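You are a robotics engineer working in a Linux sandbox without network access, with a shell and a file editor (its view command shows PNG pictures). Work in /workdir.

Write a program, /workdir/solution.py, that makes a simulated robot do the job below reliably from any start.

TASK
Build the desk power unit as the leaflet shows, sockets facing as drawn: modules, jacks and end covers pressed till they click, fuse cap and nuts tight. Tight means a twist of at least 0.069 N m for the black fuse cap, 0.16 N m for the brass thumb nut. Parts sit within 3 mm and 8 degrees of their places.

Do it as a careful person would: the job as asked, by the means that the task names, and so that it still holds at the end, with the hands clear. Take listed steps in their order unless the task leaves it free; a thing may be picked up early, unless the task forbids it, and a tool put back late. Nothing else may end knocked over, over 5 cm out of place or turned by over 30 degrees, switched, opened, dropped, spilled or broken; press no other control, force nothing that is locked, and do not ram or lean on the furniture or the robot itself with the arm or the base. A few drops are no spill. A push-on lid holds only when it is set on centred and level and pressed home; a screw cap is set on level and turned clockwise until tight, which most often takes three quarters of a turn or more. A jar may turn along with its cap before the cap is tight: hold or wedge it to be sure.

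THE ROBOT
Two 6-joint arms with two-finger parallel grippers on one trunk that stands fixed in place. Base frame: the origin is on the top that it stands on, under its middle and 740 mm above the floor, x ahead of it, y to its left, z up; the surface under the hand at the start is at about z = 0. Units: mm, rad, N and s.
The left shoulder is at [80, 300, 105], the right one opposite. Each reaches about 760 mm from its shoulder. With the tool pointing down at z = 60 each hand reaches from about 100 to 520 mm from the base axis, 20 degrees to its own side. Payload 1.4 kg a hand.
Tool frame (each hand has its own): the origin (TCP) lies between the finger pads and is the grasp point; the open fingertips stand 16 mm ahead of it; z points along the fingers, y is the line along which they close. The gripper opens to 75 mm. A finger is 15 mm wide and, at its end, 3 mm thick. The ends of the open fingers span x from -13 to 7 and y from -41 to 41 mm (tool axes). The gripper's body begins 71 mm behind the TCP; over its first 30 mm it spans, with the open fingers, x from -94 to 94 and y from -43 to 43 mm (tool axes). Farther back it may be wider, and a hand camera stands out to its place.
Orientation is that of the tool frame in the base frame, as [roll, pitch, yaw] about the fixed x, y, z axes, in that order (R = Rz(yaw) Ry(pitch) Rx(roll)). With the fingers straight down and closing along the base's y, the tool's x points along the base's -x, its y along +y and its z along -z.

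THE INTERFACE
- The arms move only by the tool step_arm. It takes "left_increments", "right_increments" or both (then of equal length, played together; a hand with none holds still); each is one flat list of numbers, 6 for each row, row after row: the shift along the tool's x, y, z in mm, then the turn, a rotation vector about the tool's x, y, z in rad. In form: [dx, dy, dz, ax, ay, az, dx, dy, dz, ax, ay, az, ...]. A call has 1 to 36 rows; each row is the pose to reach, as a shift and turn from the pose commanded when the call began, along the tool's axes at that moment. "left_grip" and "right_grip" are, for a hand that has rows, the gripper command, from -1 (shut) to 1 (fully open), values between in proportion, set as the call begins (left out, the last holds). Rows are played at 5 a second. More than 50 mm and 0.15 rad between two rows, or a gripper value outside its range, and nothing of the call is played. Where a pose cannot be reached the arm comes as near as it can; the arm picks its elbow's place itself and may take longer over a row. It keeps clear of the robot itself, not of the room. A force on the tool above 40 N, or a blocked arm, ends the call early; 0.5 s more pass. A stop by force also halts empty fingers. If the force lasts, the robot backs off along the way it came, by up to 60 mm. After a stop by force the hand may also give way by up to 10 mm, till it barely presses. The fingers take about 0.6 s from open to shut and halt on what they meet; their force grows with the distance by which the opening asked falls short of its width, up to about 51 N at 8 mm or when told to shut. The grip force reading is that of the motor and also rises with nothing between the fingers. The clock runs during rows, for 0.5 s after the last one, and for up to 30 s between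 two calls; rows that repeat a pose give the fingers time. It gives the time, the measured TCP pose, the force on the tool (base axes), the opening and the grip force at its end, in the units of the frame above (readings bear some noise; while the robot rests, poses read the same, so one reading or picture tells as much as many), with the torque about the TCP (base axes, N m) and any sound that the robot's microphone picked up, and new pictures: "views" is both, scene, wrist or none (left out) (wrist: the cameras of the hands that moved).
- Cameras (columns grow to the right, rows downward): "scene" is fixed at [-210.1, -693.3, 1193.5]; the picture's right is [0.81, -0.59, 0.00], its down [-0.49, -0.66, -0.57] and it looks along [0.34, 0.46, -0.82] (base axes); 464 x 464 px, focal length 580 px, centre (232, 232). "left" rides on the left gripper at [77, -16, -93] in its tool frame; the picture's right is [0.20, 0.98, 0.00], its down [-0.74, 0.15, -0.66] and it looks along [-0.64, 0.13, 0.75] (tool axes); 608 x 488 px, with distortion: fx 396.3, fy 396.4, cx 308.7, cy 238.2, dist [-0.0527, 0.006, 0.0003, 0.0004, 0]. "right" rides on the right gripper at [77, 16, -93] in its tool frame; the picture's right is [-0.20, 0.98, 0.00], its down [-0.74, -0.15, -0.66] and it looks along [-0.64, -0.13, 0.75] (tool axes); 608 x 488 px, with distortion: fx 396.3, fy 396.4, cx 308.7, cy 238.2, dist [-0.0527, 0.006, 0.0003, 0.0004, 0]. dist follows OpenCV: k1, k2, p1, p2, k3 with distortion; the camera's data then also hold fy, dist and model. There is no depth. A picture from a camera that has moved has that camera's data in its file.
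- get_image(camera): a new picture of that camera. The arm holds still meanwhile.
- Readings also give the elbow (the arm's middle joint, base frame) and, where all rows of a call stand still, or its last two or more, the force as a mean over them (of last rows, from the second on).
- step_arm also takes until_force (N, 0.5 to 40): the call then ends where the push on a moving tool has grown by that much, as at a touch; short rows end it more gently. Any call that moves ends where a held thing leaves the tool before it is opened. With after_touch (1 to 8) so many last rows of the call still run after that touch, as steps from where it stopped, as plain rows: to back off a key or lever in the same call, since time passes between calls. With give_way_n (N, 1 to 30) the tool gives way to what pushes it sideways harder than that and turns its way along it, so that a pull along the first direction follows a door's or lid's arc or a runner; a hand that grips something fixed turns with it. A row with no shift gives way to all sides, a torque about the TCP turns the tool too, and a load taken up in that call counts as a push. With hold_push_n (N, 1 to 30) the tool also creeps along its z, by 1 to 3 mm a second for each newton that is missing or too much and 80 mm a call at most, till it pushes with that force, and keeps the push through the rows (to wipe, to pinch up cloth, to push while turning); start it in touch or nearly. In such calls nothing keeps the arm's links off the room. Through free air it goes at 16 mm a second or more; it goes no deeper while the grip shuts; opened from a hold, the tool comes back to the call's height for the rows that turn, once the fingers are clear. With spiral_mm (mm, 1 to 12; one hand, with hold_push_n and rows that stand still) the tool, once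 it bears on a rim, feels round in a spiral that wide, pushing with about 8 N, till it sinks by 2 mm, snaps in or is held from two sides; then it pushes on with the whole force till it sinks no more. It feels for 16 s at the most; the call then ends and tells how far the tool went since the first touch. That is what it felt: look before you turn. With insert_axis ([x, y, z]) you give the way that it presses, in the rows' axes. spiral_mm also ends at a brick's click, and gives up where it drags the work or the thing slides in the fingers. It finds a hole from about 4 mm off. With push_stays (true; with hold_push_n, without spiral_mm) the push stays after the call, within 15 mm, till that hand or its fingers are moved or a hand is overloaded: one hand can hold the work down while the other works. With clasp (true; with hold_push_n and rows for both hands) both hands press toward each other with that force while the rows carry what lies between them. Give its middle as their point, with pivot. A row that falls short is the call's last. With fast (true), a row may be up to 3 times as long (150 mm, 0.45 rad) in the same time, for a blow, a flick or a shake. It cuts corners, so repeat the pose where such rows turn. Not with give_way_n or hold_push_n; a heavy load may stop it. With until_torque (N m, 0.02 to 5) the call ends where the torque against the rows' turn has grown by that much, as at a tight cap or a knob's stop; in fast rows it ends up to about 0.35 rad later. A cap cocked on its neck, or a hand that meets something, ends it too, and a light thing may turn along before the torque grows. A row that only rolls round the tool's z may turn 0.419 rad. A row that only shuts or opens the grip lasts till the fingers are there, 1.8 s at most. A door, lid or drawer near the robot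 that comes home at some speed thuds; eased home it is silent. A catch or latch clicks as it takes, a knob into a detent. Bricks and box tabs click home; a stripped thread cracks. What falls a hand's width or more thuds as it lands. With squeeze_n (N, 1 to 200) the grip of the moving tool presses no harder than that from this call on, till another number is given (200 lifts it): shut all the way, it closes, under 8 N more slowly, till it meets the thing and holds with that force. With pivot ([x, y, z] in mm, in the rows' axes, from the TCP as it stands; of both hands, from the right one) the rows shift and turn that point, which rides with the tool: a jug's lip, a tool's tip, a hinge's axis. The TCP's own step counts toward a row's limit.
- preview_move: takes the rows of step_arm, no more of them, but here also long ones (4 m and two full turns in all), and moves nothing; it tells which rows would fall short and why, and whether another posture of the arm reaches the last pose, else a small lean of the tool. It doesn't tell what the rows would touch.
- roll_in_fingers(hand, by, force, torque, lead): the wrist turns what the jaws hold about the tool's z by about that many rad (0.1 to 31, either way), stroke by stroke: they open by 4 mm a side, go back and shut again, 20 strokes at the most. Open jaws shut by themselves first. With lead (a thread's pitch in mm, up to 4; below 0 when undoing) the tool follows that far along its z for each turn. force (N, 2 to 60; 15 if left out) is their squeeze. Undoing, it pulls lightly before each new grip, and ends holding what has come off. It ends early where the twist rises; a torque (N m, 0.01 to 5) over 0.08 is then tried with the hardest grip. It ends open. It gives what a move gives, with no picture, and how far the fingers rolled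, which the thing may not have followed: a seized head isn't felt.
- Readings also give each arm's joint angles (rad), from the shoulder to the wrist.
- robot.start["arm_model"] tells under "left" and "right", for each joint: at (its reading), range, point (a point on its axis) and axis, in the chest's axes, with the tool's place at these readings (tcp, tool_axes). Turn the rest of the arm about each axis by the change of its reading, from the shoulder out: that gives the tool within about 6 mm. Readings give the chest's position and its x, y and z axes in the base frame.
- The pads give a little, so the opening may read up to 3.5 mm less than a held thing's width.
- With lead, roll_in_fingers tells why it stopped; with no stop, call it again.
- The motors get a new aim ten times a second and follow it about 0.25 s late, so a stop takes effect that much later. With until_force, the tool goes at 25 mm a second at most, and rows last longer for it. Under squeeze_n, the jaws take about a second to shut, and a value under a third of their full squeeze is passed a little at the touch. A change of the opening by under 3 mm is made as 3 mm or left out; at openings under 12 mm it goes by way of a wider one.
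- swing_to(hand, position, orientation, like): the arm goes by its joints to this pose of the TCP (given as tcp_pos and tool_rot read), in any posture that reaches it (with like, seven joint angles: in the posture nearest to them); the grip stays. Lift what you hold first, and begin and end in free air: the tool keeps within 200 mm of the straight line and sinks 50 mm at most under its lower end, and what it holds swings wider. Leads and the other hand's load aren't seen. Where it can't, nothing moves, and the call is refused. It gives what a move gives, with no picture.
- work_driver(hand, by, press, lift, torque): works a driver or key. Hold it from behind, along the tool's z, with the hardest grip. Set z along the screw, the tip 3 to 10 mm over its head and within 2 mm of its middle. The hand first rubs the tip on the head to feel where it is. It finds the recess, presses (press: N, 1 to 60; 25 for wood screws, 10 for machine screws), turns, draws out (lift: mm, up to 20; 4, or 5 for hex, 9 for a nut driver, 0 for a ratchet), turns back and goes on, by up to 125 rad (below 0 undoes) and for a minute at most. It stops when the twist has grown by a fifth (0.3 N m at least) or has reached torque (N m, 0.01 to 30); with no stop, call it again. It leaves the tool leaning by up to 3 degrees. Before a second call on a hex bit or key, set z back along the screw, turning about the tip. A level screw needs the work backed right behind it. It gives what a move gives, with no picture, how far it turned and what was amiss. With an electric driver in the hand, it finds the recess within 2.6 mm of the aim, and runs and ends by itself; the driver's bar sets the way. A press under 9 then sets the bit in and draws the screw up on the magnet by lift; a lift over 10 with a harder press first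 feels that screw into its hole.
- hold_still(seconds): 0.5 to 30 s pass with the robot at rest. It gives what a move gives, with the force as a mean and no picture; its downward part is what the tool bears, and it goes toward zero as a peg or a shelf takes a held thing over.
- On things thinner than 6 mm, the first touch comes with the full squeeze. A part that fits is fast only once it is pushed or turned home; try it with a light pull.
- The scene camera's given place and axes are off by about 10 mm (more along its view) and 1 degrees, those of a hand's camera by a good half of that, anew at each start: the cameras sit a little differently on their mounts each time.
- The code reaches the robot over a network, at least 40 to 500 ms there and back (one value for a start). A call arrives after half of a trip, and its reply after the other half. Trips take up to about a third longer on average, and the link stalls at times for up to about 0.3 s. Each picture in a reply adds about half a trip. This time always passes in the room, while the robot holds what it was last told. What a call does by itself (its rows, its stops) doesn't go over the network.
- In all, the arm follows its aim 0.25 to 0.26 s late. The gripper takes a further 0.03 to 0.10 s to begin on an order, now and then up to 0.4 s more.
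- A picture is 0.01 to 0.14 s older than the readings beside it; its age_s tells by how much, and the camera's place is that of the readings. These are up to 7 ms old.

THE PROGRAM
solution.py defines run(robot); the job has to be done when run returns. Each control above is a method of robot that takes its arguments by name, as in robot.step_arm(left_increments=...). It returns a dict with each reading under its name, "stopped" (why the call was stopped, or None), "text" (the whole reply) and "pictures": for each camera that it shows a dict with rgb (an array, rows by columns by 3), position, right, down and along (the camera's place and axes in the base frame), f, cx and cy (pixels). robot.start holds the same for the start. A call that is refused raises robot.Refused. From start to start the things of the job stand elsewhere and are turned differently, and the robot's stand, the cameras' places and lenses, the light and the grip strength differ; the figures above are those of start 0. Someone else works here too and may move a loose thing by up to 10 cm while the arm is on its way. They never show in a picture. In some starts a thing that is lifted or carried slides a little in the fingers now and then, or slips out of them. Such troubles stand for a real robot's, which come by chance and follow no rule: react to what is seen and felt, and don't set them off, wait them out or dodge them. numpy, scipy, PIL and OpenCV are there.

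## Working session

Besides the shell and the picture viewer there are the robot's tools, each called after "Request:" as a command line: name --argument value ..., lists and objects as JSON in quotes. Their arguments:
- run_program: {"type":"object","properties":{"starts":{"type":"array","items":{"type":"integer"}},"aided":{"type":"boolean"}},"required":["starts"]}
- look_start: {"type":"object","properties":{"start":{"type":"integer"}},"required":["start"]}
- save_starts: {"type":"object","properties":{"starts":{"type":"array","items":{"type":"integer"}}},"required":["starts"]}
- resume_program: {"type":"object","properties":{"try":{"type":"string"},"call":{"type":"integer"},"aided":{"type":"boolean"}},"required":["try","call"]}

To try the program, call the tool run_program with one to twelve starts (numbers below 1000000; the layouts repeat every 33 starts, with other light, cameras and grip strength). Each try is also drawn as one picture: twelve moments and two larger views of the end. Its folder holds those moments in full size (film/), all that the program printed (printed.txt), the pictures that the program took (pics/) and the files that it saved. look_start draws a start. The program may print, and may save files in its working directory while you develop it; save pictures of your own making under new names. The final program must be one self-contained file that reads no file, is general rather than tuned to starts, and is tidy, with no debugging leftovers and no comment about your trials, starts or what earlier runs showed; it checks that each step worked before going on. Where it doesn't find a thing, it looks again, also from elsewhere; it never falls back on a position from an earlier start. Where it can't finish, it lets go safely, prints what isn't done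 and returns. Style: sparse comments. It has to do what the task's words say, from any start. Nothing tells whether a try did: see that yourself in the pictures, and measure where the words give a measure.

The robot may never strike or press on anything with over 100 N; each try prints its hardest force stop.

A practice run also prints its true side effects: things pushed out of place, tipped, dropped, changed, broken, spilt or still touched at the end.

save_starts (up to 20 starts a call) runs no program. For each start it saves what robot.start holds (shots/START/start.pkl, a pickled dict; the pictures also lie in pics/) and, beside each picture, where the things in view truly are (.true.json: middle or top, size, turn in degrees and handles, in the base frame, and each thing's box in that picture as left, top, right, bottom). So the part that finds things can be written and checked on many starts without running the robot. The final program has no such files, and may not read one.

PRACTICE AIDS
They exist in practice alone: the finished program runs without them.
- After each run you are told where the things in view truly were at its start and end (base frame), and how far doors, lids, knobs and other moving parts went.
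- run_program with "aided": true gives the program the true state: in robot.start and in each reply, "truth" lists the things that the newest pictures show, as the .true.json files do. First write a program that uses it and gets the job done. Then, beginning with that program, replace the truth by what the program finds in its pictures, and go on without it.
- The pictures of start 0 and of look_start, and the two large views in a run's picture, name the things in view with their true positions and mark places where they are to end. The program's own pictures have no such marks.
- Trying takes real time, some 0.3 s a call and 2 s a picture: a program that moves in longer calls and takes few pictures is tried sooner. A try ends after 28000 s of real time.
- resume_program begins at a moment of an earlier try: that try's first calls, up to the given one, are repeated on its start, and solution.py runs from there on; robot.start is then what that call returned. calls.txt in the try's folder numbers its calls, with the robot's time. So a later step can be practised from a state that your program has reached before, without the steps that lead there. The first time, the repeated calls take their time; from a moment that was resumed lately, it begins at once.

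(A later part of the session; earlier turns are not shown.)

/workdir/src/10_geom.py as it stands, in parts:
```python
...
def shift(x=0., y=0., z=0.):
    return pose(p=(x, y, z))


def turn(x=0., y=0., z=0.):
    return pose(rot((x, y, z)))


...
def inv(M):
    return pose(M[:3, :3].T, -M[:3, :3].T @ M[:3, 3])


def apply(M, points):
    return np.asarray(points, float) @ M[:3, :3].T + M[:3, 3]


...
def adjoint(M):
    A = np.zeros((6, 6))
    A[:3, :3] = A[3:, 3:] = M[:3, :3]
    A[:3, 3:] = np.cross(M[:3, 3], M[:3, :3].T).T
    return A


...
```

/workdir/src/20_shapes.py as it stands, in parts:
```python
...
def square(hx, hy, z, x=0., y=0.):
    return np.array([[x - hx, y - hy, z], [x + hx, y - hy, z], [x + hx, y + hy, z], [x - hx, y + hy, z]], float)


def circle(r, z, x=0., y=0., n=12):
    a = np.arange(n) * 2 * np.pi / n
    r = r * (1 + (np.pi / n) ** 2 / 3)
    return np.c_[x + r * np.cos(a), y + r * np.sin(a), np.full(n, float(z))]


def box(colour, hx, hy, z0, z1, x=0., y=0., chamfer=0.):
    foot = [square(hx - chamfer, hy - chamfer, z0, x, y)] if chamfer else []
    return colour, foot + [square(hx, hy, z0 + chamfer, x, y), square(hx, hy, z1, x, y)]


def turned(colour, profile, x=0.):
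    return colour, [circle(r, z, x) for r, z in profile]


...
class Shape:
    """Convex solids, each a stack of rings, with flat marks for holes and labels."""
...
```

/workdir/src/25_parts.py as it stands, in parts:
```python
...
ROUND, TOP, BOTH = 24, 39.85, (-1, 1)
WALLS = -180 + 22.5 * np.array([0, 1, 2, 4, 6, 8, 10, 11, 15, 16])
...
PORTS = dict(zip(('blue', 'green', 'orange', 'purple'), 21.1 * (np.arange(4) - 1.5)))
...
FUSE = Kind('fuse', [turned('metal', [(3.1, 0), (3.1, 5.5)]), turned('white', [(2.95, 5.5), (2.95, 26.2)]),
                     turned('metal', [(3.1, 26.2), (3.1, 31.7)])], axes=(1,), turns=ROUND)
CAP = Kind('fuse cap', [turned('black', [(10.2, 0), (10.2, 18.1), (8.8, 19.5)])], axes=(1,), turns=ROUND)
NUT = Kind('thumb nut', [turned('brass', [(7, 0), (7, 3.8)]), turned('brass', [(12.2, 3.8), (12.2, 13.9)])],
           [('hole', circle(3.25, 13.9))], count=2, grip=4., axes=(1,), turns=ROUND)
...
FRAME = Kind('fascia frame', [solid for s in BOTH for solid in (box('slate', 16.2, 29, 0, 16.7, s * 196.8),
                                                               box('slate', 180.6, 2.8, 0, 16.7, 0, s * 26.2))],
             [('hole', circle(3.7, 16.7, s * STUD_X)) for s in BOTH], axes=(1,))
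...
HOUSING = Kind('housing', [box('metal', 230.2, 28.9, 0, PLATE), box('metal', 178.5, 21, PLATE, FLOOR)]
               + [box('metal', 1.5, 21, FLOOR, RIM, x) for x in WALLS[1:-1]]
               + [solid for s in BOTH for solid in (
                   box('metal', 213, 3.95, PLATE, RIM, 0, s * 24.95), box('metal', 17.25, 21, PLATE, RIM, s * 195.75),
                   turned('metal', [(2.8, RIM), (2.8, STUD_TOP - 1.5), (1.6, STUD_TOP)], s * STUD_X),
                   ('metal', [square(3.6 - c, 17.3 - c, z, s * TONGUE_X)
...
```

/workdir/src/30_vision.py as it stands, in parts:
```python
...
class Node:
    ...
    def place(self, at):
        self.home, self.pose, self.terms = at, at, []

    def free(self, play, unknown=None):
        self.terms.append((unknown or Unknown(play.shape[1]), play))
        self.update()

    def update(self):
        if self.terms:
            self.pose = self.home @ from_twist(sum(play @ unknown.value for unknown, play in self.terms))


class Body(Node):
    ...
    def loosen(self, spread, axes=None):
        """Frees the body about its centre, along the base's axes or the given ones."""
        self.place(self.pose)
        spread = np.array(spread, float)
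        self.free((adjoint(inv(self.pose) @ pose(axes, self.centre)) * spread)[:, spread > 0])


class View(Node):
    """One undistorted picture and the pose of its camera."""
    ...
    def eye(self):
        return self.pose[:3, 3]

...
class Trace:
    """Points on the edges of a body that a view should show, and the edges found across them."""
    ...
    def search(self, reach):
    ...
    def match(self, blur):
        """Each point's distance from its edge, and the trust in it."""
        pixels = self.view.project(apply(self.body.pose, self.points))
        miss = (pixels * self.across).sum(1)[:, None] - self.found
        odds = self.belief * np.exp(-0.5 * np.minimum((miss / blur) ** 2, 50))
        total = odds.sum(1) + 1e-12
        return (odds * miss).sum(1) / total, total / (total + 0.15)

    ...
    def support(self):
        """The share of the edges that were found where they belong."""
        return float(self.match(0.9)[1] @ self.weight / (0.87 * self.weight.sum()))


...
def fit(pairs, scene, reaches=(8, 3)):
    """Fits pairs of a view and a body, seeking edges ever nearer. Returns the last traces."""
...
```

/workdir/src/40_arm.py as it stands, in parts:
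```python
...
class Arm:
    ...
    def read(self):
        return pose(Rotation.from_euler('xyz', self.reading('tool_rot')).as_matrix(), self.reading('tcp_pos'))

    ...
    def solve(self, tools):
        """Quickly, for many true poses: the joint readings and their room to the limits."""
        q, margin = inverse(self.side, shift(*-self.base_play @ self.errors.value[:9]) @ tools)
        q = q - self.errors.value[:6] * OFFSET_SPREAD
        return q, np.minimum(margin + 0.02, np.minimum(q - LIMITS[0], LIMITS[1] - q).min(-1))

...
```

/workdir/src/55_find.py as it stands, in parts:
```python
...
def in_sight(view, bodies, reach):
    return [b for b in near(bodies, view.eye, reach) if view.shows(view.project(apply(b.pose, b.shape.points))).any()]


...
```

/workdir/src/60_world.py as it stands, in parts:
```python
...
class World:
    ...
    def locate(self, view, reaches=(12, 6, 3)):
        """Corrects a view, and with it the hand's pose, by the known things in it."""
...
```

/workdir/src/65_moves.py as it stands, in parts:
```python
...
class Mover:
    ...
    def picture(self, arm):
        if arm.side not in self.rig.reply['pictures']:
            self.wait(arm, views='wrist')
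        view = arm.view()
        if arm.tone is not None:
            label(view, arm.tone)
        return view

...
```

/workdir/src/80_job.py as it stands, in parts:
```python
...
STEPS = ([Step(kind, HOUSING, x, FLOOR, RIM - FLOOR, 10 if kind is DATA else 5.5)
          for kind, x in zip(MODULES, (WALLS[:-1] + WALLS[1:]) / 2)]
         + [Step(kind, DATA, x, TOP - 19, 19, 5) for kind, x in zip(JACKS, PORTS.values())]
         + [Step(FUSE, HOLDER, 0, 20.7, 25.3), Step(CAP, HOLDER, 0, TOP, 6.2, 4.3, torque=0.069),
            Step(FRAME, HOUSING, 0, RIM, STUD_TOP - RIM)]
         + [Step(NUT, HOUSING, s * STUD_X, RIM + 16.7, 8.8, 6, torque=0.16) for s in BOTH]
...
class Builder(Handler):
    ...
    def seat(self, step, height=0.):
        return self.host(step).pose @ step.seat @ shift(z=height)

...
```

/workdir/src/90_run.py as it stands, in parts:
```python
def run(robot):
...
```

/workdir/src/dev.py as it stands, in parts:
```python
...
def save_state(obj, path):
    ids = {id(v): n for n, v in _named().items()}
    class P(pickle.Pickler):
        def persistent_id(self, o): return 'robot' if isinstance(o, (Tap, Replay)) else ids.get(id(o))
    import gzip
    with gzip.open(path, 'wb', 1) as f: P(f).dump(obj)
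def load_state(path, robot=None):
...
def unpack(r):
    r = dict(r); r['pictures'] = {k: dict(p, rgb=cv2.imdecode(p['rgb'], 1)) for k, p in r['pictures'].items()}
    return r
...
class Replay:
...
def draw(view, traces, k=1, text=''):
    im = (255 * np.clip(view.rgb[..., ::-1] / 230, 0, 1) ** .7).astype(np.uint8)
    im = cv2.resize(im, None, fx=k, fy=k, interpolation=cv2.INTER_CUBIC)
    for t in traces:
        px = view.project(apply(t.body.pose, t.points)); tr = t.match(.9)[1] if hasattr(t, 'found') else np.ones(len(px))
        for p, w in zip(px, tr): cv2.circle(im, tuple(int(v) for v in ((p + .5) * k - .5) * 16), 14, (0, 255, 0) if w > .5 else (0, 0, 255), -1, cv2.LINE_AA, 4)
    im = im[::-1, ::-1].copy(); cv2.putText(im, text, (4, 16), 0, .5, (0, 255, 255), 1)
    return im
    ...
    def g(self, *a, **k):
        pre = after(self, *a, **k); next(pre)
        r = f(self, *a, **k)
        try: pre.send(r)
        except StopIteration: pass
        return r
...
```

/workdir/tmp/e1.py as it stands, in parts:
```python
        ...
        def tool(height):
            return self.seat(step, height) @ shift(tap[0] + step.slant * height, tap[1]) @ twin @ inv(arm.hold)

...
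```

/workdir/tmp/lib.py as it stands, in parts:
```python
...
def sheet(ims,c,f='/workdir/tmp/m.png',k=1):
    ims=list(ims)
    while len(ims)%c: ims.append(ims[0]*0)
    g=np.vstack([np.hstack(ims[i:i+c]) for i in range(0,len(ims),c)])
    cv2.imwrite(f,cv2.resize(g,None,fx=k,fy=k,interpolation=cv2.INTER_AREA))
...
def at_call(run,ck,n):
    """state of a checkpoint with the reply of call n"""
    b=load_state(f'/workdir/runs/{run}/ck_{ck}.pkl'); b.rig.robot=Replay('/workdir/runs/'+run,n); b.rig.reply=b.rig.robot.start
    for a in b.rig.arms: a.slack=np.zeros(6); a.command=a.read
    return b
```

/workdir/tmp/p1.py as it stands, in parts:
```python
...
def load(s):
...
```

View /workdir/tmp/m.png

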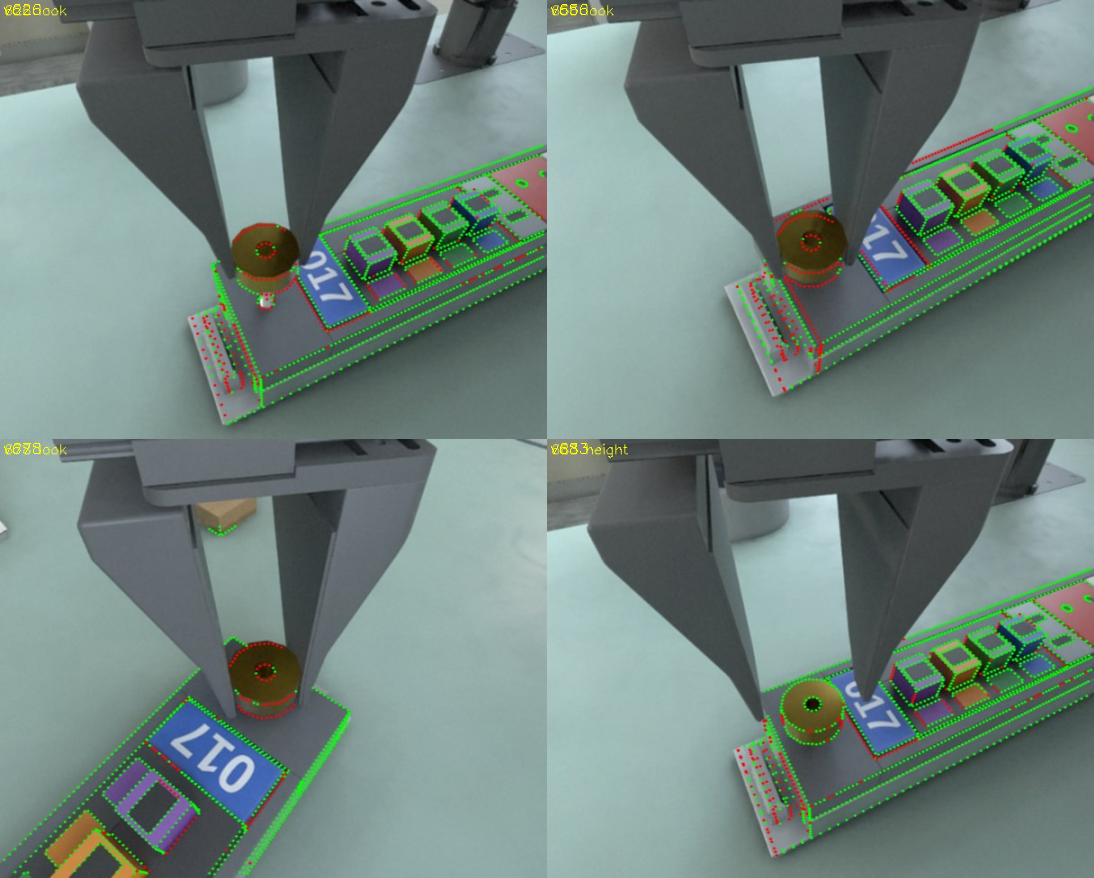

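```bash
cd /workdir && sed -n 124,211p src/30_vision.py && cat > tmp/f1.py <<'EOF'
import os; os.environ['QUIET']='1'
exec(open('tmp/lib.py').read())
ims=[]
for n in 626,627,634,656,683:
    b=at_call('023_start11','../../018_start11/ck_611'[0:0] or 611,n) if os.path.exists('runs/023_start11/ck_611.pkl') else None
    a=b.rig.arms[1] if b.rig.arms[1].side=='right' else b.rig.arms[0];w=b.world
    v=b.picture(a)
    nut=a.tool@shift(0,0,21)@turn(y=np.pi)
    if n<680: v.hand.append((NUT.shape,inv(v.pose)@nut))
    for k in range(4):
        w.locate(v); print(n,(a.slack*[1,1,1,57,57,57]).round(1),round(w.unit_fit,2),end=' | ' if k<3 else '\n')
    T=[t for t in (Trace(v,x,w.built) for x in in_sight(v,w.built,400)) if len(t.edge)>3]
    for t in T: t.search(3)
    print('   ',[(t.body.kind.name[:6],int(t.weight.sum()),round(t.support(),2)) for t in T])
    if n in(627,683): ims.append(draw(v,T,3)[560:1464,500:1824])
sheet(ims,1,k=0.8)
EOF
cp runs/018_start11/ck_611.pkl runs/023_start11/ && python3 tmp/f1.py
```

```text
class Trace:
    """Points on the edges of a body that a view should show, and the edges found across them."""

    def __init__(self, view, body, scene, spacing=5., most=500):
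        self.view, self.body = view, body
        shape, eye = body.shape, view.eye
        front = shape.normals @ apply(inv(body.pose), eye) > shape.offsets
        one, other = front[shape.face_a], front[shape.face_b]
        edge = np.flatnonzero(np.where(shape.smooth, one != other, one | other))
        a, b = apply(body.pose, shape.a[edge]), apply(body.pose, shape.b[edge])
        closest = a + (b - a) * np.clip(((eye - a) * (b - a)).sum(1) / norm(b - a) ** 2, 0, 1)[:, None]
        count = np.ceil(norm(b - a) / norm(closest - eye) * view.focal[0] / spacing - 0.3).astype(int)
        self.edge = np.repeat(edge, count)
        self.share = (np.arange(count.sum()) - np.repeat(np.cumsum(count) - count, count) + 0.5) / np.repeat(count, count)
        along = shape.b[self.edge] - shape.a[self.edge]
        self.points = shape.a[self.edge] + along * self.share[:, None]
        self.pixels = view.project(apply(body.pose, self.points))
        step = view.project(apply(body.pose, self.points + along / np.repeat(count, count)[:, None])) - self.pixels
        self.across = unit(step)[:, ::-1] * (1, -1)
        self.weight = np.minimum(norm(step) / 5, 1) / np.sqrt(1 + np.repeat(count, count) / 12)
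        self.contrast = np.zeros((len(self.edge), 3))
        shown = np.flatnonzero(view.shows(self.pixels) & (self.weight > 0.08))
        self.keep(shown[::len(shown) // (2 * most) + 1])
        if len(self.edge):
            self.drop_hidden([body] + [b for b in scene if b is not body])

    def keep(self, chosen):
        for name in ('edge', 'share', 'points', 'pixels', 'across', 'weight', 'contrast'):
            setattr(self, name, getattr(self, name)[chosen])

    def drop_hidden(self, scene):
        n = len(self.edge)
        sides = np.vstack([self.pixels + k * self.across for k in (0.5, -0.5, 0, 2.5, -2.5)])
        distance, normal, paint, owner = (v.reshape(5, n, *v.shape[1:]) for v in self.view.cast(sides, scene))
        depth = norm(apply(self.body.pose, self.points) - self.view.eye)
        own = (owner[:2] == 0).any(0) & (distance[2] > depth - 0.3)
        crease = 1 - (normal[0] * normal[1]).sum(1)
        step = np.abs(distance[0] - distance[1]) > 1.5 + depth / 150
        colours = PALETTE[paint[:2]]
        self.contrast = (colours[0] - colours[1]) @ OPPONENT.T / colours.mean((0, 2))[:, None]
        self.contrast[:, 0] -= np.clip(self.contrast[:, 0], -0.45, 0.45)
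        self.contrast[norm(self.contrast) < 0.3] = 0
        plain = paint[0] == paint[1]
        self.weight = self.weight * np.where(plain, np.where((crease > 0.5) | step, 0.6, 0.25), 1)
        self.keep(own & (~plain | (crease > 0.1) | step) & (owner < len(scene)).all(0))

    def response(self, pixels, reach):
        """Strength of the edge at each whole step across, up to `reach` pixels to both sides."""
        steps = np.arange(-reach - 1, reach + 2)[:, None, None] * self.across[:, None, None, :]
        taps = np.array([-1.6, 0, 1.6])[:, None] * (self.across[:, ::-1] * (1, -1))[:, None, None, :]
        profile = self.view.sample(pixels[:, None, None, :] + steps + taps).mean(2) @ OPPONENT.T
        slope = profile[:, 2:] - profile[:, :-2]
        signed = np.maximum((slope * unit(self.contrast)[:, None]).sum(2), 0)
        strength = np.where(self.contrast.any(1)[:, None], signed, norm(slope))
        return strength, ndimage.uniform_filter1d(profile[:, 1:-1, 0], 5, axis=1) + 40

    def search(self, reach):
        strength, level = self.response(self.pixels, reach + 1)
        before, here, after = strength[:, :-2], strength[:, 1:-1], strength[:, 2:]
        peaks = np.where((here >= before) & (here > after), here / level[:, 1:-1], 0)
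        best = np.argsort(-peaks, 1)[:, :4]
        offset = np.arange(-reach, reach + 1) + (after - before) / np.maximum(4 * here - 2 * before - 2 * after, 1e-6)
        peaks = np.take_along_axis(peaks, best, 1)
        self.belief = peaks ** 2 / (peaks ** 2 + 0.05 ** 2) * (0.6 + 0.4 * np.minimum(peaks / 0.25, 1))
        self.found = (self.pixels * self.across).sum(1)[:, None] + np.take_along_axis(offset, best, 1)

    def match(self, blur):
        """Each point's distance from its edge, and the trust in it."""
        pixels = self.view.project(apply(self.body.pose, self.points))
        miss = (pixels * self.across).sum(1)[:, None] - self.found
        odds = self.belief * np.exp(-0.5 * np.minimum((miss / blur) ** 2, 50))
        total = odds.sum(1) + 1e-12
        return (odds * miss).sum(1) / total, total / (total + 0.15)

    def equations(self, blur):
        """Normal equations for a small move of the body in the camera's frame."""
        miss, trust = self.match(blur)
        local = apply(inv(self.view.pose) @ self.body.pose, self.points)
        flat = self.across * self.view.focal / local[:, 2:]
        push = np.c_[flat, -(flat * local[:, :2]).sum(1) / local[:, 2]]
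        J = np.c_[push, np.cross(local, push)]
        weighted = J.T * (trust * self.weight / blur ** 2)
        return weighted @ J, weighted @ miss

    def support(self):
        """The share of the edges that were found where they belong."""
        return float(self.match(0.9)[1] @ self.weight / (0.87 * self.weight.sum()))

626 [-0.5  0.4 -1.   0.   0.5  0. ] 0.8 | 626 [-0.5  0.4 -0.9  0.   0.5  0. ] 0.8 | 626 [-0.5  0.4 -1.   0.   0.6  0. ] 0.8 | 626 [-0.5  0.4 -1.   0.   0.6  0. ] 0.8
    [('housin', 57, 0.57), ('red so', 22, 0.93), ('charge', 39, 0.95), ('data m', 139, 0.81), ('number', 22, 0.94), ('blue j', 36, 0.8), ('green ', 37, 0.86), ('orange', 37, 0.91), ('purple', 39, 0.86), ('fascia', 115, 0.72)]
627 [ 0.5  1.4 -3.6 -0.6  0.4 -0.2] 0.8 | 627 [ 0.6  1.5 -3.8 -0.7  0.3 -0.1] 0.81 | 627 [ 0.6  1.5 -3.8 -0.7  0.3 -0.1] 0.82 | 627 [ 0.6  1.5 -3.8 -0.7  0.3 -0.1] 0.81
    [('housin', 56, 0.65), ('red so', 16, 0.97), ('charge', 32, 0.97), ('data m', 144, 0.82), ('number', 22, 0.38), ('blue j', 37, 0.81), ('green ', 38, 0.87), ('orange', 39, 0.94), ('purple', 41, 0.89), ('fascia', 100, 0.8)]
634 [ 2.   1.  -1.5 -0.   0.9  0.1] 0.79 | 634 [ 3.3  2.3 -4.4 -0.7  0.6  0.1] 0.81 | 634 [ 3.3  2.3 -4.5 -0.7  0.5  0.1] 0.81 | 634 [ 3.3  2.3 -4.5 -0.7  0.5  0.1] 0.81
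    [('housin', 55, 0.64), ('red so', 16, 0.96), ('charge', 33, 0.98), ('data m', 142, 0.84), ('number', 21, 0.44), ('blue j', 37, 0.8), ('green ', 38, 0.85), ('orange', 40, 0.94), ('purple', 41, 0.89), ('fascia', 102, 0.78)]
656 [ 3.   0.6 -6.4  0.7  1.1  0.1] 0.8 | 656 [ 2.9  0.6 -6.6  0.7  1.1  0.1] 0.8 | 656 [ 2.9  0.6 -6.6  0.7  1.1  0.1] 0.8 | 656 [ 2.9  0.6 -6.6  0.7  1.1  0.1] 0.8
    [('housin', 68, 0.61), ('red so', 21, 0.85), ('charge', 35, 0.96), ('data m', 137, 0.79), ('number', 20, 0.91), ('blue j', 37, 0.77), ('green ', 38, 0.82), ('orange', 40, 0.92), ('purple', 41, 0.83), ('fascia', 102, 0.78)]
683 [ 0.6  0.5 -0.9 -0.   0.5  0.1] 0.78 | 683 [ 1.8  1.6 -3.8 -0.6  0.2  0.1] 0.8 | 683 [ 1.8  1.6 -3.9 -0.7  0.2  0.1] 0.8 | 683 [ 1.8  1.6 -3.9 -0.7  0.2  0.1] 0.8
    [('housin', 65, 0.63), ('red so', 23, 0.96), ('charge', 39, 0.98), ('data m', 133, 0.85), ('number', 26, 0.5), ('blue j', 35, 0.84), ('green ', 37, 0.88), ('orange', 37, 0.95), ('purple', 39, 0.91), ('fascia', 120, 0.69)]
```

View /workdir/tmp/m.png

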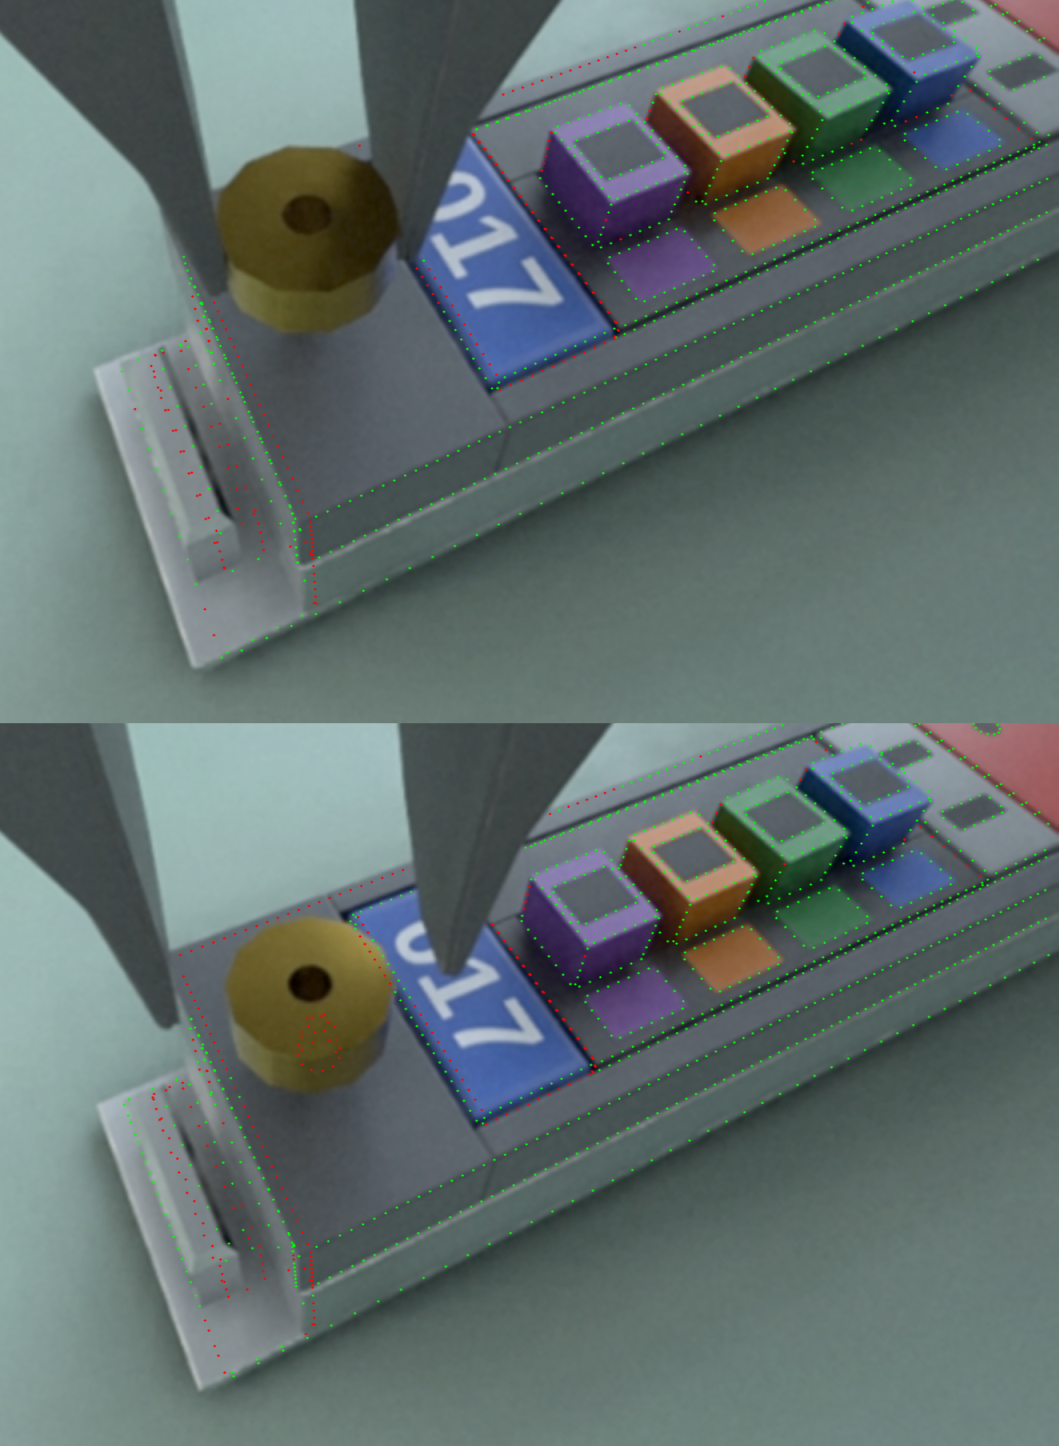

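```bash
cd /workdir && ls -t tmp/*.py | head -60 | tr '\n' ' '; grep -l "\.share" tmp/*.py; sed -n 11,65p src/20_shapes.py; python3 -c "
import pickle;t=pickle.load(open('tmp/truth.pkl','rb'));print(type(t));k=list(t)[0]
import collections
d=collections.defaultdict(set)
for s in (t.values() if isinstance(t,dict) else t):
  for o in s: d[o['name']].add(tuple(o.get('size',())))
for k in d: print(k,list(d[k])[:3])
" 2>&1 | tail -22
```

```text
tmp/f1.py tmp/e1.py tmp/e4.py tmp/mc.py tmp/q2.py tmp/e3.py tmp/stud.py tmp/e2.py tmp/pv7.py tmp/pv6.py tmp/pv5.py tmp/pv4.py tmp/pv3.py tmp/near.py tmp/q4.py tmp/pv2.py tmp/pv.py tmp/ed.py tmp/lf.py tmp/q3.py tmp/b2.py tmp/bump.py tmp/dry3.py tmp/odd.py tmp/sl.py tmp/lib.py tmp/c1.py tmp/dry2.py tmp/q1.py tmp/maps.py tmp/dry.py tmp/sub.py tmp/p5.py tmp/p4.py tmp/p3.py tmp/p1.py tmp/p2.py tmp/g.py tmp/sv.py tmp/tr.py tmp/w2.py tmp/w1.py tmp/w0.py tmp/dims.py tmp/fing.py tmp/v.py tmp/crop.py tmp/ls.py tmp/mos.py tmp/a.py def square(hx, hy, z, x=0., y=0.):
    return np.array([[x - hx, y - hy, z], [x + hx, y - hy, z], [x + hx, y + hy, z], [x - hx, y + hy, z]], float)


def circle(r, z, x=0., y=0., n=12):
    a = np.arange(n) * 2 * np.pi / n
    r = r * (1 + (np.pi / n) ** 2 / 3)
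    return np.c_[x + r * np.cos(a), y + r * np.sin(a), np.full(n, float(z))]


def box(colour, hx, hy, z0, z1, x=0., y=0., chamfer=0.):
    foot = [square(hx - chamfer, hy - chamfer, z0, x, y)] if chamfer else []
    return colour, foot + [square(hx, hy, z0 + chamfer, x, y), square(hx, hy, z1, x, y)]


def turned(colour, profile, x=0.):
    return colour, [circle(r, z, x) for r, z in profile]


def facing(polygon):
    return unit(np.cross(polygon, np.roll(polygon, -1, 0)).sum(0))


class Shape:
    """Convex solids, each a stack of rings, with flat marks for holes and labels."""

    def __init__(self, solids, marks=()):
        self.solids = [np.vstack(rings) for _, rings in solids]
        self.marks = [(PAINTS.index(colour), ring, facing(ring)) for colour, ring in marks]
        faces, paints, edges, self.starts = [], [], [], []
        for colour, rings in solids:
            first, n, last = len(faces), len(rings[0]), len(rings) - 1
            self.starts.append(first)
            faces += [rings[0][::-1], rings[-1]]
            for k, i in itertools.product(range(last + 1), range(n)):
                j, side = (i + 1) % n, first + 2 + k * n
                edges.append((rings[k][i], rings[k][j], side - n + i if k else first,
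                              side + i if k < last else first + 1, False))
                if k < last:
                    faces.append(np.array([rings[k][i], rings[k][j], rings[k + 1][j], rings[k + 1][i]]))
                    edges.append((rings[k][j], rings[k + 1][j], side + i, side + j, n > 4))
            paints += [PAINTS.index(colour)] * (len(faces) - first)
        self.normals = np.array([facing(f) for f in faces])
        self.offsets = np.array([n @ f.mean(0) for n, f in zip(self.normals, faces)])
        self.paints = np.array(paints)
        self.owner = np.searchsorted(self.starts, np.arange(len(faces)), 'right') - 1
        for _, ring, normal in self.marks:
            host = int(np.argmax(self.normals @ normal))
            edges += [(a, b, host, host, False) for a, b in zip(ring, np.roll(ring, -1, 0))]
        self.a, self.b, self.face_a, self.face_b, self.smooth = (np.array(column) for column in zip(*edges))
        self.points = np.vstack(self.solids)
        self.low, self.high = self.points.min(0), self.points.max(0)
        self.centre = (self.low + self.high) / 2
        self.radius = norm(self.points - self.centre).max()

<class 'dict'>
cartridge fuse [(6.0, 6.0, 32.0)]
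fascia frame [(426.0, 58.0, 17.0)]
black switch module [(22.0, 45.0, 43.0)]
white socket module [(44.0, 45.0, 40.0)]
red socket module [(44.0, 45.0, 40.0)]
grey charger module [(22.0, 45.0, 40.0)]
black data module [(89.0, 45.0, 40.0)]
blue number module [(22.0, 45.0, 40.0)]
blue data jack [(15.0, 17.0, 31.0)]
green data jack [(15.0, 17.0, 31.0)]
orange data jack [(15.0, 17.0, 31.0)]
purple data jack [(15.0, 17.0, 31.0)]
black fuse cap [(21.0, 21.0, 20.0)]
brass thumb nut [(25.0, 25.0, 14.0)]
yellow fuse module [(22.0, 45.0, 46.0)]
black end cover [(18.0, 58.0, 39.0)]
```

```bash
cd /workdir && cat tmp/dims.py | cut -c1-220 | head -70; ls runs/*/log.pkl | tr '\n' ' '; for d in 016_start11 018_start11 021_start11 023_start11 016_start0 016_start5 016_start17; do echo $d $(grep -c -E " (sight|HEIGHT) " runs/$d/trace.txt) $(grep "^== check" runs/$d/trace.txt | awk '{print $3":"$5}'); done
```

```text
D=dict(hy=22.5,head=22.,h=40.,wide=22.2,narrow=10.95,long=44.7,inx=1.7,iny=2.,ch=1.5,
 e_y=11.,e_r=3.5,p_x=9.,p_y=-7.,p_r=2.6, rk_x=7.,rk_y=13.,rk_h=43., nk_r=6.5,nk_i=3.5,nk_h=46., usb_x=6.,usb_y=2.8,usb_at=10.,
 port_p=20.,port_y=-4.,port_hx=7.8,port_hy=8.8,lab_y=14.,lab_hx=7.,lab_hy=5.,
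 j_x=7.4,j_y=8.4,j_h=31.,j_ch=1.5,jp_x=5.5,jp_y=5.5,jp_at=0.,
 cap_r=10.2,cap_h=20.,cap_ch=1.,nut_r=12.2,nut_h=14.,nut_z=4.,nut_i=3.2,
 cv_x=9.,cv_y=29.,cv_h=39.,sl_x=3.5,sl_y=18.5,
 fr_x=213.,fr_y=29.,fr_h=17.,fr_ix=181.,fr_iy=23.,stud=197.,fr_r=3.7,
 b_x=231.,b_y=29.,b_z=3.,w_z=25.,w_iy=21.,w_x=213.,w_ix=178.7,div=1.3,div_z=25.,st_r=3.,st_h=52.,t_x=222.,t_hx=3.,t_hy=18.,t_h=21.,t_ch=1.5,
 bl_x=20.,bl_h=18.,bl_r=3.8,fu_r=3.15,fu_h=32.,fu_c=6.,
 f_tf=2.5,f_tb=-8.,f_tt=2.5,f_ti=0.,f_kz=-12.,f_kt=7.8,f_oz=-46.,f_ot=21.,f_bf=5.,f_bb=-70.,f_bi=4.2,f_bt=26.,f_ro=-.5,f_z=16.)
def shapes(D):
    d=type('d',(),D)
    def module(colour,hx,solids=(),marks=(),body=None):
        return Shape([box(body or colour,hx-d.inx,d.hy-d.iny,0,d.head,chamfer=d.ch),box(colour,hx,d.hy,d.head,d.h),*solids],marks)
    pins=[('hole',circle(d.e_r,d.h,0,d.e_y))]+[('hole',circle(d.p_r,d.h,s*d.p_x,d.p_y)) for s in(1,-1)]
    S={}
    S['white socket module']=module('white',d.wide,marks=pins,body='grey')
    S['red socket module']=module('red',d.wide,marks=pins)
    S['black switch module']=module('black',d.narrow,[box('red',d.rk_x,d.rk_y,d.h,d.rk_h)])
    S['yellow fuse module']=module('yellow',d.narrow,[turned('black',[(d.nk_r,d.h),(d.nk_r,d.nk_h)])],[('hole',circle(d.nk_i,d.nk_h))])
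    S['grey charger module']=module('grey',d.narrow,marks=[('hole',square(d.usb_x,d.usb_y,d.h,0,s*d.usb_at)) for s in(1,-1)])
    S['blue number module']=module('blue',d.narrow)
    cs=('blue','green','orange','purple')
    S['black data module']=module('black',d.long,marks=[m for i,c in enumerate(cs) for m in(('hole',square(d.port_hx,d.port_hy,d.h,(i-1.5)*d.port_p,d.port_y)),(c,square(d.lab_hx,d.lab_hy,d.h,(i-1.5)*d.port_p,d.lab_y)))])
    for c in cs: S[c+' data jack']=Shape([box(c,d.j_x,d.j_y,0,d.j_h,chamfer=d.j_ch)],[('hole',square(d.jp_x,d.jp_y,d.j_h,0,d.jp_at))])
    S['black fuse cap']=Shape([turned('black',[(d.cap_r,0),(d.cap_r,d.cap_h-d.cap_ch),(d.cap_r-d.cap_ch,d.cap_h)])])
    S['brass thumb nut']=Shape([turned('brass',[(7,0),(7,d.nut_z)]),turned('brass',[(d.nut_r,d.nut_z),(d.nut_r,d.nut_h)])],[('hole',circle(d.nut_i,d.nut_h))])
    S['black end cover']=Shape([box('black',d.cv_x,d.cv_y,0,d.cv_h)],[('hole',square(d.sl_x,d.sl_y,0)[::-1])])
    S['fascia frame']=Shape([b for s in(1,-1) for b in(box('slate',(d.fr_x-d.fr_ix)/2,d.fr_y,0,d.fr_h,s*(d.fr_x+d.fr_ix)/2),box('slate',d.fr_ix,(d.fr_y-d.fr_iy)/2,0,d.fr_h,0,s*(d.fr_y+d.fr_iy)/2))],[('hole',circle(d.fr_r
    H=[box('metal',d.b_x,d.b_y,0,d.b_z)]
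    for s in(1,-1):
        H+=[box('metal',d.w_x,(d.b_y-d.w_iy)/2,d.b_z,d.w_z,0,s*(d.b_y+d.w_iy)/2),box('metal',(d.w_x-d.w_ix)/2,d.w_iy,d.b_z,d.w_z,s*(d.w_x+d.w_ix)/2),
            turned('metal',[(d.st_r,d.w_z),(d.st_r,d.st_h-1.5),(d.st_r-1.2,d.st_h)],s*d.stud),
            ('metal',[square(d.t_hx,d.t_hy,d.b_z,s*d.t_x),square(d.t_hx,d.t_hy,d.t_h-d.t_ch*1.5,s*d.t_x),square(d.t_hx-d.t_ch,d.t_hy-d.t_ch,d.t_h,s*d.t_x)])]
    H+=[box('metal',d.div,d.w_iy,d.b_z,d.div_z,-180+22.5*k) for k in(1,2,4,6,8,10,11,15)]
    S['housing']=Shape(H)
    S['block']=Shape([box('wood',d.bl_x,d.bl_x,0,d.bl_h)])
    S['cartridge fuse']=Shape([turned('metal',[(d.fu_r,0),(d.fu_r,d.fu_c)]),turned('white',[(d.fu_r-.15,d.fu_c),(d.fu_r-.15,d.fu_h-d.fu_c)]),turned('metal',[(d.fu_r,d.fu_h-d.fu_c),(d.fu_r,d.fu_h)])])
    def sect(z,t,s):
        k=(16-z)/78;xf,xb,yi=d.f_tf+(d.f_bf-d.f_tf)*k,d.f_tb+(d.f_bb-d.f_tb)*k,d.f_ti+(d.f_bi-d.f_ti)*k
        return square((xf-xb)/2,(t-yi)/2,z,(xf+xb)/2,s*(t+yi)/2)
    for s in(1,-1):
        R=[sect(z,t,s) for z,t in((-62,d.f_bt),(d.f_oz,d.f_ot),(d.f_kz,d.f_kt),(d.f_z,d.f_tt))]
        R[3][[0,3],2]+=d.f_ro
        S[f'finger{s}']=Shape([('finger',R[:3]),('finger',R[2:])])
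    return S
D.update(f_tf=6.47,f_tb=-4.32,f_tt=2.04,f_ti=-1.06,f_kz=-12.98,f_kt=6.51,f_ot=19.81,f_bf=7.61,f_bb=-72.08,f_bi=2.87,f_ro=-1.66,f_z=13.64,f_bt=22.)
runs/004_start0/log.pkl runs/005_start0/log.pkl runs/006_start11/log.pkl runs/007_start0/log.pkl runs/007_start11/log.pkl runs/007_start17/log.pkl runs/008_start0/log.pkl runs/008_start1/log.pkl runs/008_start11/log.pkl runs/008_start13/log.pkl runs/008_start16/log.pkl runs/008_start20/log.pkl runs/008_start24/log.pkl runs/008_start28/log.pkl runs/008_start6/log.pkl runs/008_start7/log.pkl runs/008_start8/log.pkl runs/008_start9/log.pkl runs/009_start0/log.pkl runs/009_start1/log.pkl runs/009_start11/log.pkl runs/009_start14/log.pkl runs/009_start16/log.pkl runs/009_start18/log.pkl runs/009_start19/log.pkl runs/009_start2/log.pkl runs/009_start3/log.pkl runs/009_start4/log.pkl runs/009_start5/log.pkl runs/009_start7/log.pkl runs/010_start0/log.pkl runs/010_start11/log.pkl runs/010_start5/log.pkl runs/011_start11/log.pkl runs/012_start11/log.pkl runs/013_start5/log.pkl runs/014_start11/log.pkl runs/015_start5/log.pkl runs/016_start0/log.pkl runs/016_start11/log.pkl runs/016_start17/log.pkl runs/016_start5/log.pkl runs/017_start11/log.pkl runs/018_start11/log.pkl runs/021_start11/log.pkl runs/022_start11/log.pkl runs/023_start11/log.pkl 016_start11 61 24:t=87.4 60:0 77:1 93:2 107:3 128:4 151:5 189:6 204:7 227:8 260:9 297:10
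018_start11 84 323:11 357:12 381:13 509:14 523:15 611:16
021_start11 101 430:14 444:15 534:16
023_start11 25
016_start0 41 27:t=121.8 51:0 77:1 92:2 108:3 122:4 146:5 171:6 186:7
016_start5 38 26:t=110.6 49:0 68:1 85:2 106:3 147:4 169:5
016_start17 50 34:t=129.8 60:0 77:1 94:2 121:3 175:4 195:5 212:6
```

```bash
cd /workdir && cat > tmp/ba.py <<'EOF'
import os,re; os.environ['QUIET']='1'
exec(open('tmp/lib.py').read())
D=dict(wide=21.9,narrow=10.65,long=44.6,hy=22.5,zt=45.85,head=28.2,e_y=11.2,e_r=3.7,p_x=9.55,p_y=-7.95,p_r=2.65,rk_x=5.9,rk_y=13,rk_h=49.2,nk_r=6.9,nk_i=3.6,nk_h=52,
 usb_x=6.5,usb_y=2.7,usb_at=9.1,pitch=21.1,port_y=0,port_hx=7.75,port_hy=8.8,lab_y=15.6,lab_hx=7.6,lab_hy=4.6,j_x=7.3,j_y=8.35,j_t=57.95,jp_x=6.1,jp_y=4.5,
 fr_x=213,fr_y=29,fr_t=44.4,fr_ix=180.6,fr_iy=23.4,b_x=230.2,b_y=28.9,plate=2.9,rim=27.7,w_x=213,w_iy=21,w_ix=178.5,div=1.5,floor=6,stud=197.8,st_r=2.8,st_h=53.2,t_x=221.3,t_hx=3.6,t_hy=17.3,t_h=24.1,t_c=1.6,t_cz=2.3,mark=0.)
if os.path.exists('tmp/ba_D.pkl'): D.update(pickle.load(open('tmp/ba_D.pkl','rb')))
D.update(eval('dict(%s)'%','.join(sys.argv[2:])))
XS=(WALLS[:-1]+WALLS[1:])/2
def shapes(D):
    d=type('d',(),D)
    def mod(c,hx,solids=(),marks=(),foot=None): return Shape([box(foot or c,hx-1.33,20.3,6,d.head),box(c,hx,d.hy,d.head,d.zt),*solids],marks)
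    z=d.zt
    pins=[('hole',circle(d.e_r,z,0,d.e_y))]+[('hole',circle(d.p_r,z,s*d.p_x,d.p_y)) for s in BOTH]
    W=mod('white',d.wide,marks=pins,foot='grey');px=d.pitch*(np.arange(4)-1.5)
    H=Shape([box('metal',d.b_x,d.b_y,0,d.plate),box('metal',d.w_ix,d.w_iy,d.plate,d.floor)]+[box('metal',d.div,d.w_iy,d.floor,d.rim,x) for x in WALLS[1:-1]]+[q for s in BOTH for q in(
      box('metal',d.w_x,(d.b_y-d.w_iy)/2,d.plate,d.rim,0,s*(d.b_y+d.w_iy)/2),box('metal',(d.w_x-d.w_ix)/2,d.w_iy,d.plate,d.rim,s*(d.w_x+d.w_ix)/2),turned('metal',[(d.st_r,d.rim),(d.st_r,d.st_h-1.5),(1.6,d.st_h)],s*d.stud),
      ('metal',[square(d.t_hx-c,d.t_hy-c,zz,s*d.t_x) for c,zz in((0,d.plate),(0,d.t_h-d.t_cz),(d.t_c,d.t_h))]))])
    S=[H,mod('black',d.narrow,[box('red',d.rk_x,d.rk_y,z,d.rk_h)]),mod('yellow',d.narrow,[turned('black',[(d.nk_r,z),(d.nk_r,d.nk_h)])],[('hole',circle(d.nk_i,d.nk_h))]),W,W,W,mod('red',d.wide,marks=pins),
      mod('grey',d.narrow,marks=[('hole',square(d.usb_x,d.usb_y,z,0,s*d.usb_at)) for s in BOTH]),
      mod('black',d.long,marks=[m for c,x in zip(PORTS,px) for m in(('hole',square(d.port_hx,d.port_hy,z,x,d.port_y)),(c,square(d.lab_hx,d.lab_hy,z,x,d.lab_y)))]),mod('blue',d.narrow)]
    S+=[Shape([box(c,d.j_x,d.j_y,27,d.j_t,x,d.port_y)],[('hole',square(d.jp_x,d.jp_y,d.j_t,x,d.port_y))]) for c,x in zip(PORTS,px)]
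    return S+[Shape([q for s in BOTH for q in(box('slate',(d.fr_x-d.fr_ix)/2,d.fr_y,d.rim,d.fr_t,s*(d.fr_x+d.fr_ix)/2),box('slate',d.fr_ix,(d.fr_y-d.fr_iy)/2,d.rim,d.fr_t,0,s*(d.fr_y+d.fr_iy)/2))],[('hole',circle(3.7,d.fr_t,s*d.stud)) for s in BOTH])]
X=[0,*XS,*[XS[7]]*4,0]
FREE=[None]+[(.35,.35,0,0,0,.008)]*9+[(.35,.35,0,0,0,.03)]*4+[(.4,.4,0,0,0,.001)]
def collect():
    out=[]
    for run,first,every in('016_start11',None,4),('018_start11','016_start11/ck_297',2),('021_start11','018_start11/ck_381',3),('023_start11','018_start11/ck_611',2),('016_start0',None,4),('016_start5',None,5),('016_start17',None,5):
        ck=first;k=0
        for l in open(f'runs/{run}/trace.txt'):
            if l.startswith('== check'): ck=f'{run}/ck_{l.split()[2]}'
            m=re.match(r' +(\d+) (sight|HEIGHT)',l)
            if m:
                k+=1;n=int(m[1])
                if k%every or (run=='016_start17' and n>212) or (run[:3]=='021' and n>660): continue
                b=load_state(f'runs/{ck}.pkl');b.rig.robot=R.setdefault(run,None) or R.__setitem__(run,Replay('runs/'+run)) or R[run];b.rig.reply=unpack(R[run].L[n][3])
                a=[a for a in b.rig.arms if a.side in b.rig.reply['pictures']][0];a.slack=np.zeros(6);w=b.world;i=len(w.built)-1;st=STEPS[i]
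                if st.kind is FRAME: continue
                v=b.picture(a);sh=st.kind.shape
                hide=[(Shape([box('finger',sh.high[0]+3,sh.high[1]+3,st.entry*(not st.torque),sh.high[2]+3+(st.entry+20)*(m[2]=='sight')+8)]),b.seat(st))]
                hide+=[(Shape([box('finger',x.shape.high[0]+1,x.shape.high[1]+1,0,x.shape.high[2]+2)]),x.pose) for x in w.built if x.kind in(FUSE,CAP,NUT)]
                v.hand+=[(s,inv(v.pose)@p) for s,p in hide]
                w.locate(v)
                if w.unit_fit<.7: continue
                v.place(inv(w.built[0].pose)@v.pose);v.arm=None;v.labels=None;v.rgb=np.float32(v.rgb);v.tag=(run,n,i,a.side)
                out.append((v,list(range(min(i,13)+1))+[14]*(i>15)))
        R.clear()
    return out
R={}
if not os.path.exists('tmp/ba_V.pkl'): save_state.__globals__['V']=V=collect();pickle.dump([({k:(np.uint8(x) if k=='rgb' else [(s.solids,p) for s,p in x] if k=='hand' and 0 else x) for k,x in v.__dict__.items()},i) for v,i in V],open('tmp/ba_V.pkl','wb'))
V=[]
for dd,i in pickle.load(open('tmp/ba_V.pkl','rb')):
    v=View.__new__(View);v.__dict__.update(dd);v.rgb=np.float32(v.rgb);V.append((v,i))
print(len(V))
names=[k for k in D if k!='mark']
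for it in range(int(sys.argv[1])):
    S=shapes(D);dS=[shapes({**D,k:D[k]+.01}) for k in names]
    dA=[np.array([(t[j].a-S[j].a)*100 for t in dS]) for j in range(15)];dB=[np.array([(t[j].b-S[j].b)*100 for t in dS]) for j in range(15)]
    P=len(names);Hh=np.eye(P)*1.;gg=np.zeros(P);sup=[]
    for v,ids in V:
        B=[]
        for j in ids:
            b=Body(HOUSING,shift(X[j]));b.shape=S[j];b.j=j;B.append(b)
            if FREE[j]: b.loosen(FREE[j])
        v.place(v.home);v.free(np.diag([4,4,4,.02,.02,.02]))
        T=fit([(v,b) for b in in_sight(v,B,330)],B,(10,5,3));sup.append(support(T))
        us=list(dict.fromkeys(u for n in [v]+B for u,_ in n.terms));ends=np.cumsum([len(u.value) for u in us]);sl={u:P+np.arange(e-len(u.value),e) for u,e in zip(us,ends)}
        N=P+ends[-1];H=np.diag(np.r_[np.zeros(P),np.ones(N-P)]);g=np.r_[np.zeros(P),np.concatenate([u.value for u in us])]
        for t in T:
            blur=1.3 if it<int(sys.argv[1])-2 else .9
            miss,trust=t.match(blur);M=inv(v.pose)@t.body.pose;local=apply(M,t.points);flat=t.across*v.focal/local[:,2:];push=np.c_[flat,-(flat*local[:,:2]).sum(1)/local[:,2]]
            J6=np.c_[push,np.cross(local,push)];J=np.zeros((len(miss),N));j=t.body.j
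            J[:,:P]=np.einsum('pnk,nk->np',dA[j][:,t.edge]*(1-t.share[:,None])+dB[j][:,t.edge]*t.share[:,None],push@M[:3,:3])
            for u,pl in v.terms: J[:,sl[u]]=-J6@pl
            for u,pl in t.body.terms: J[:,sl[u]]=J6@adjoint(M)@pl
            Wt=J.T*(trust*t.weight/.7**2);H+=Wt@J;g+=Wt@miss
        K=np.linalg.solve(H[P:,P:],np.c_[H[P:,:P],g[P:]]);Hh+=H[:P,:P]-H[:P,P:]@K[:,:-1];gg+=g[:P]-H[:P,P:]@K[:,-1]
    step=-np.linalg.solve(Hh,gg)*1.5
    for k,s in zip(names,step): D[k]+=s
    print(it,'sup',np.mean(sup).round(3),'late',np.mean([s for s,(v,i) in zip(sup,V) if 14 in i]).round(3),'step',np.abs(step).max().round(2),flush=True)
    pickle.dump(D,open('tmp/ba_D.pkl','wb'))
sd=np.sqrt(np.diag(np.linalg.inv(Hh)))
print(', '.join(f'{k}={D[k]:.2f}'+(f'(±{s:.1f})' if s>.1 else '') for k,s in zip(names,sd)))
EOF
time python3 tmp/ba.py 8
```

```text
112
0 sup 0.895 late 0.862 step 2.65
1 sup 0.915 late 0.897 step 0.84
2 sup 0.919 late 0.903 step 0.6
3 sup 0.921 late 0.91 step 0.46
4 sup 0.923 late 0.914 step 0.48
5 sup 0.923 late 0.916 step 0.4
6 sup 0.925 late 0.918 step 0.42
7 sup 0.925 late 0.92 step 0.31
wide=22.24, narrow=10.77, long=45.69, hy=22.22, zt=44.18(±0.1), head=26.17(±0.1), e_y=11.05, e_r=3.75, p_x=9.55, p_y=-8.03, p_r=2.73, rk_x=6.44, rk_y=12.98, rk_h=45.96(±0.1), nk_r=6.93, nk_i=3.69, nk_h=50.25(±0.1), usb_x=6.50, usb_y=2.71, usb_at=8.99, pitch=21.01, port_y=0.11, port_hx=7.90, port_hy=8.64, lab_y=15.51, lab_hx=7.55, lab_hy=4.52, j_x=7.44, j_y=8.35, j_t=55.17(±0.1), jp_x=5.75, jp_y=4.47, fr_x=212.18, fr_y=28.51, fr_t=43.58(±0.1), fr_ix=180.14, fr_iy=21.40, b_x=232.00, b_y=28.78, plate=2.92(±0.1), rim=26.05(±0.1), w_x=212.79, w_iy=21.15, w_ix=178.48(±0.2), div=1.46, floor=3.75(±0.1), stud=197.86, st_r=2.61, st_h=51.60(±0.1), t_x=221.92, t_hx=3.19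, t_hy=17.28, t_h=20.34(±0.1), t_c=1.41, t_cz=1.44
real	3m33.771s
user	3m17.745s
sys	0m14.773s
```

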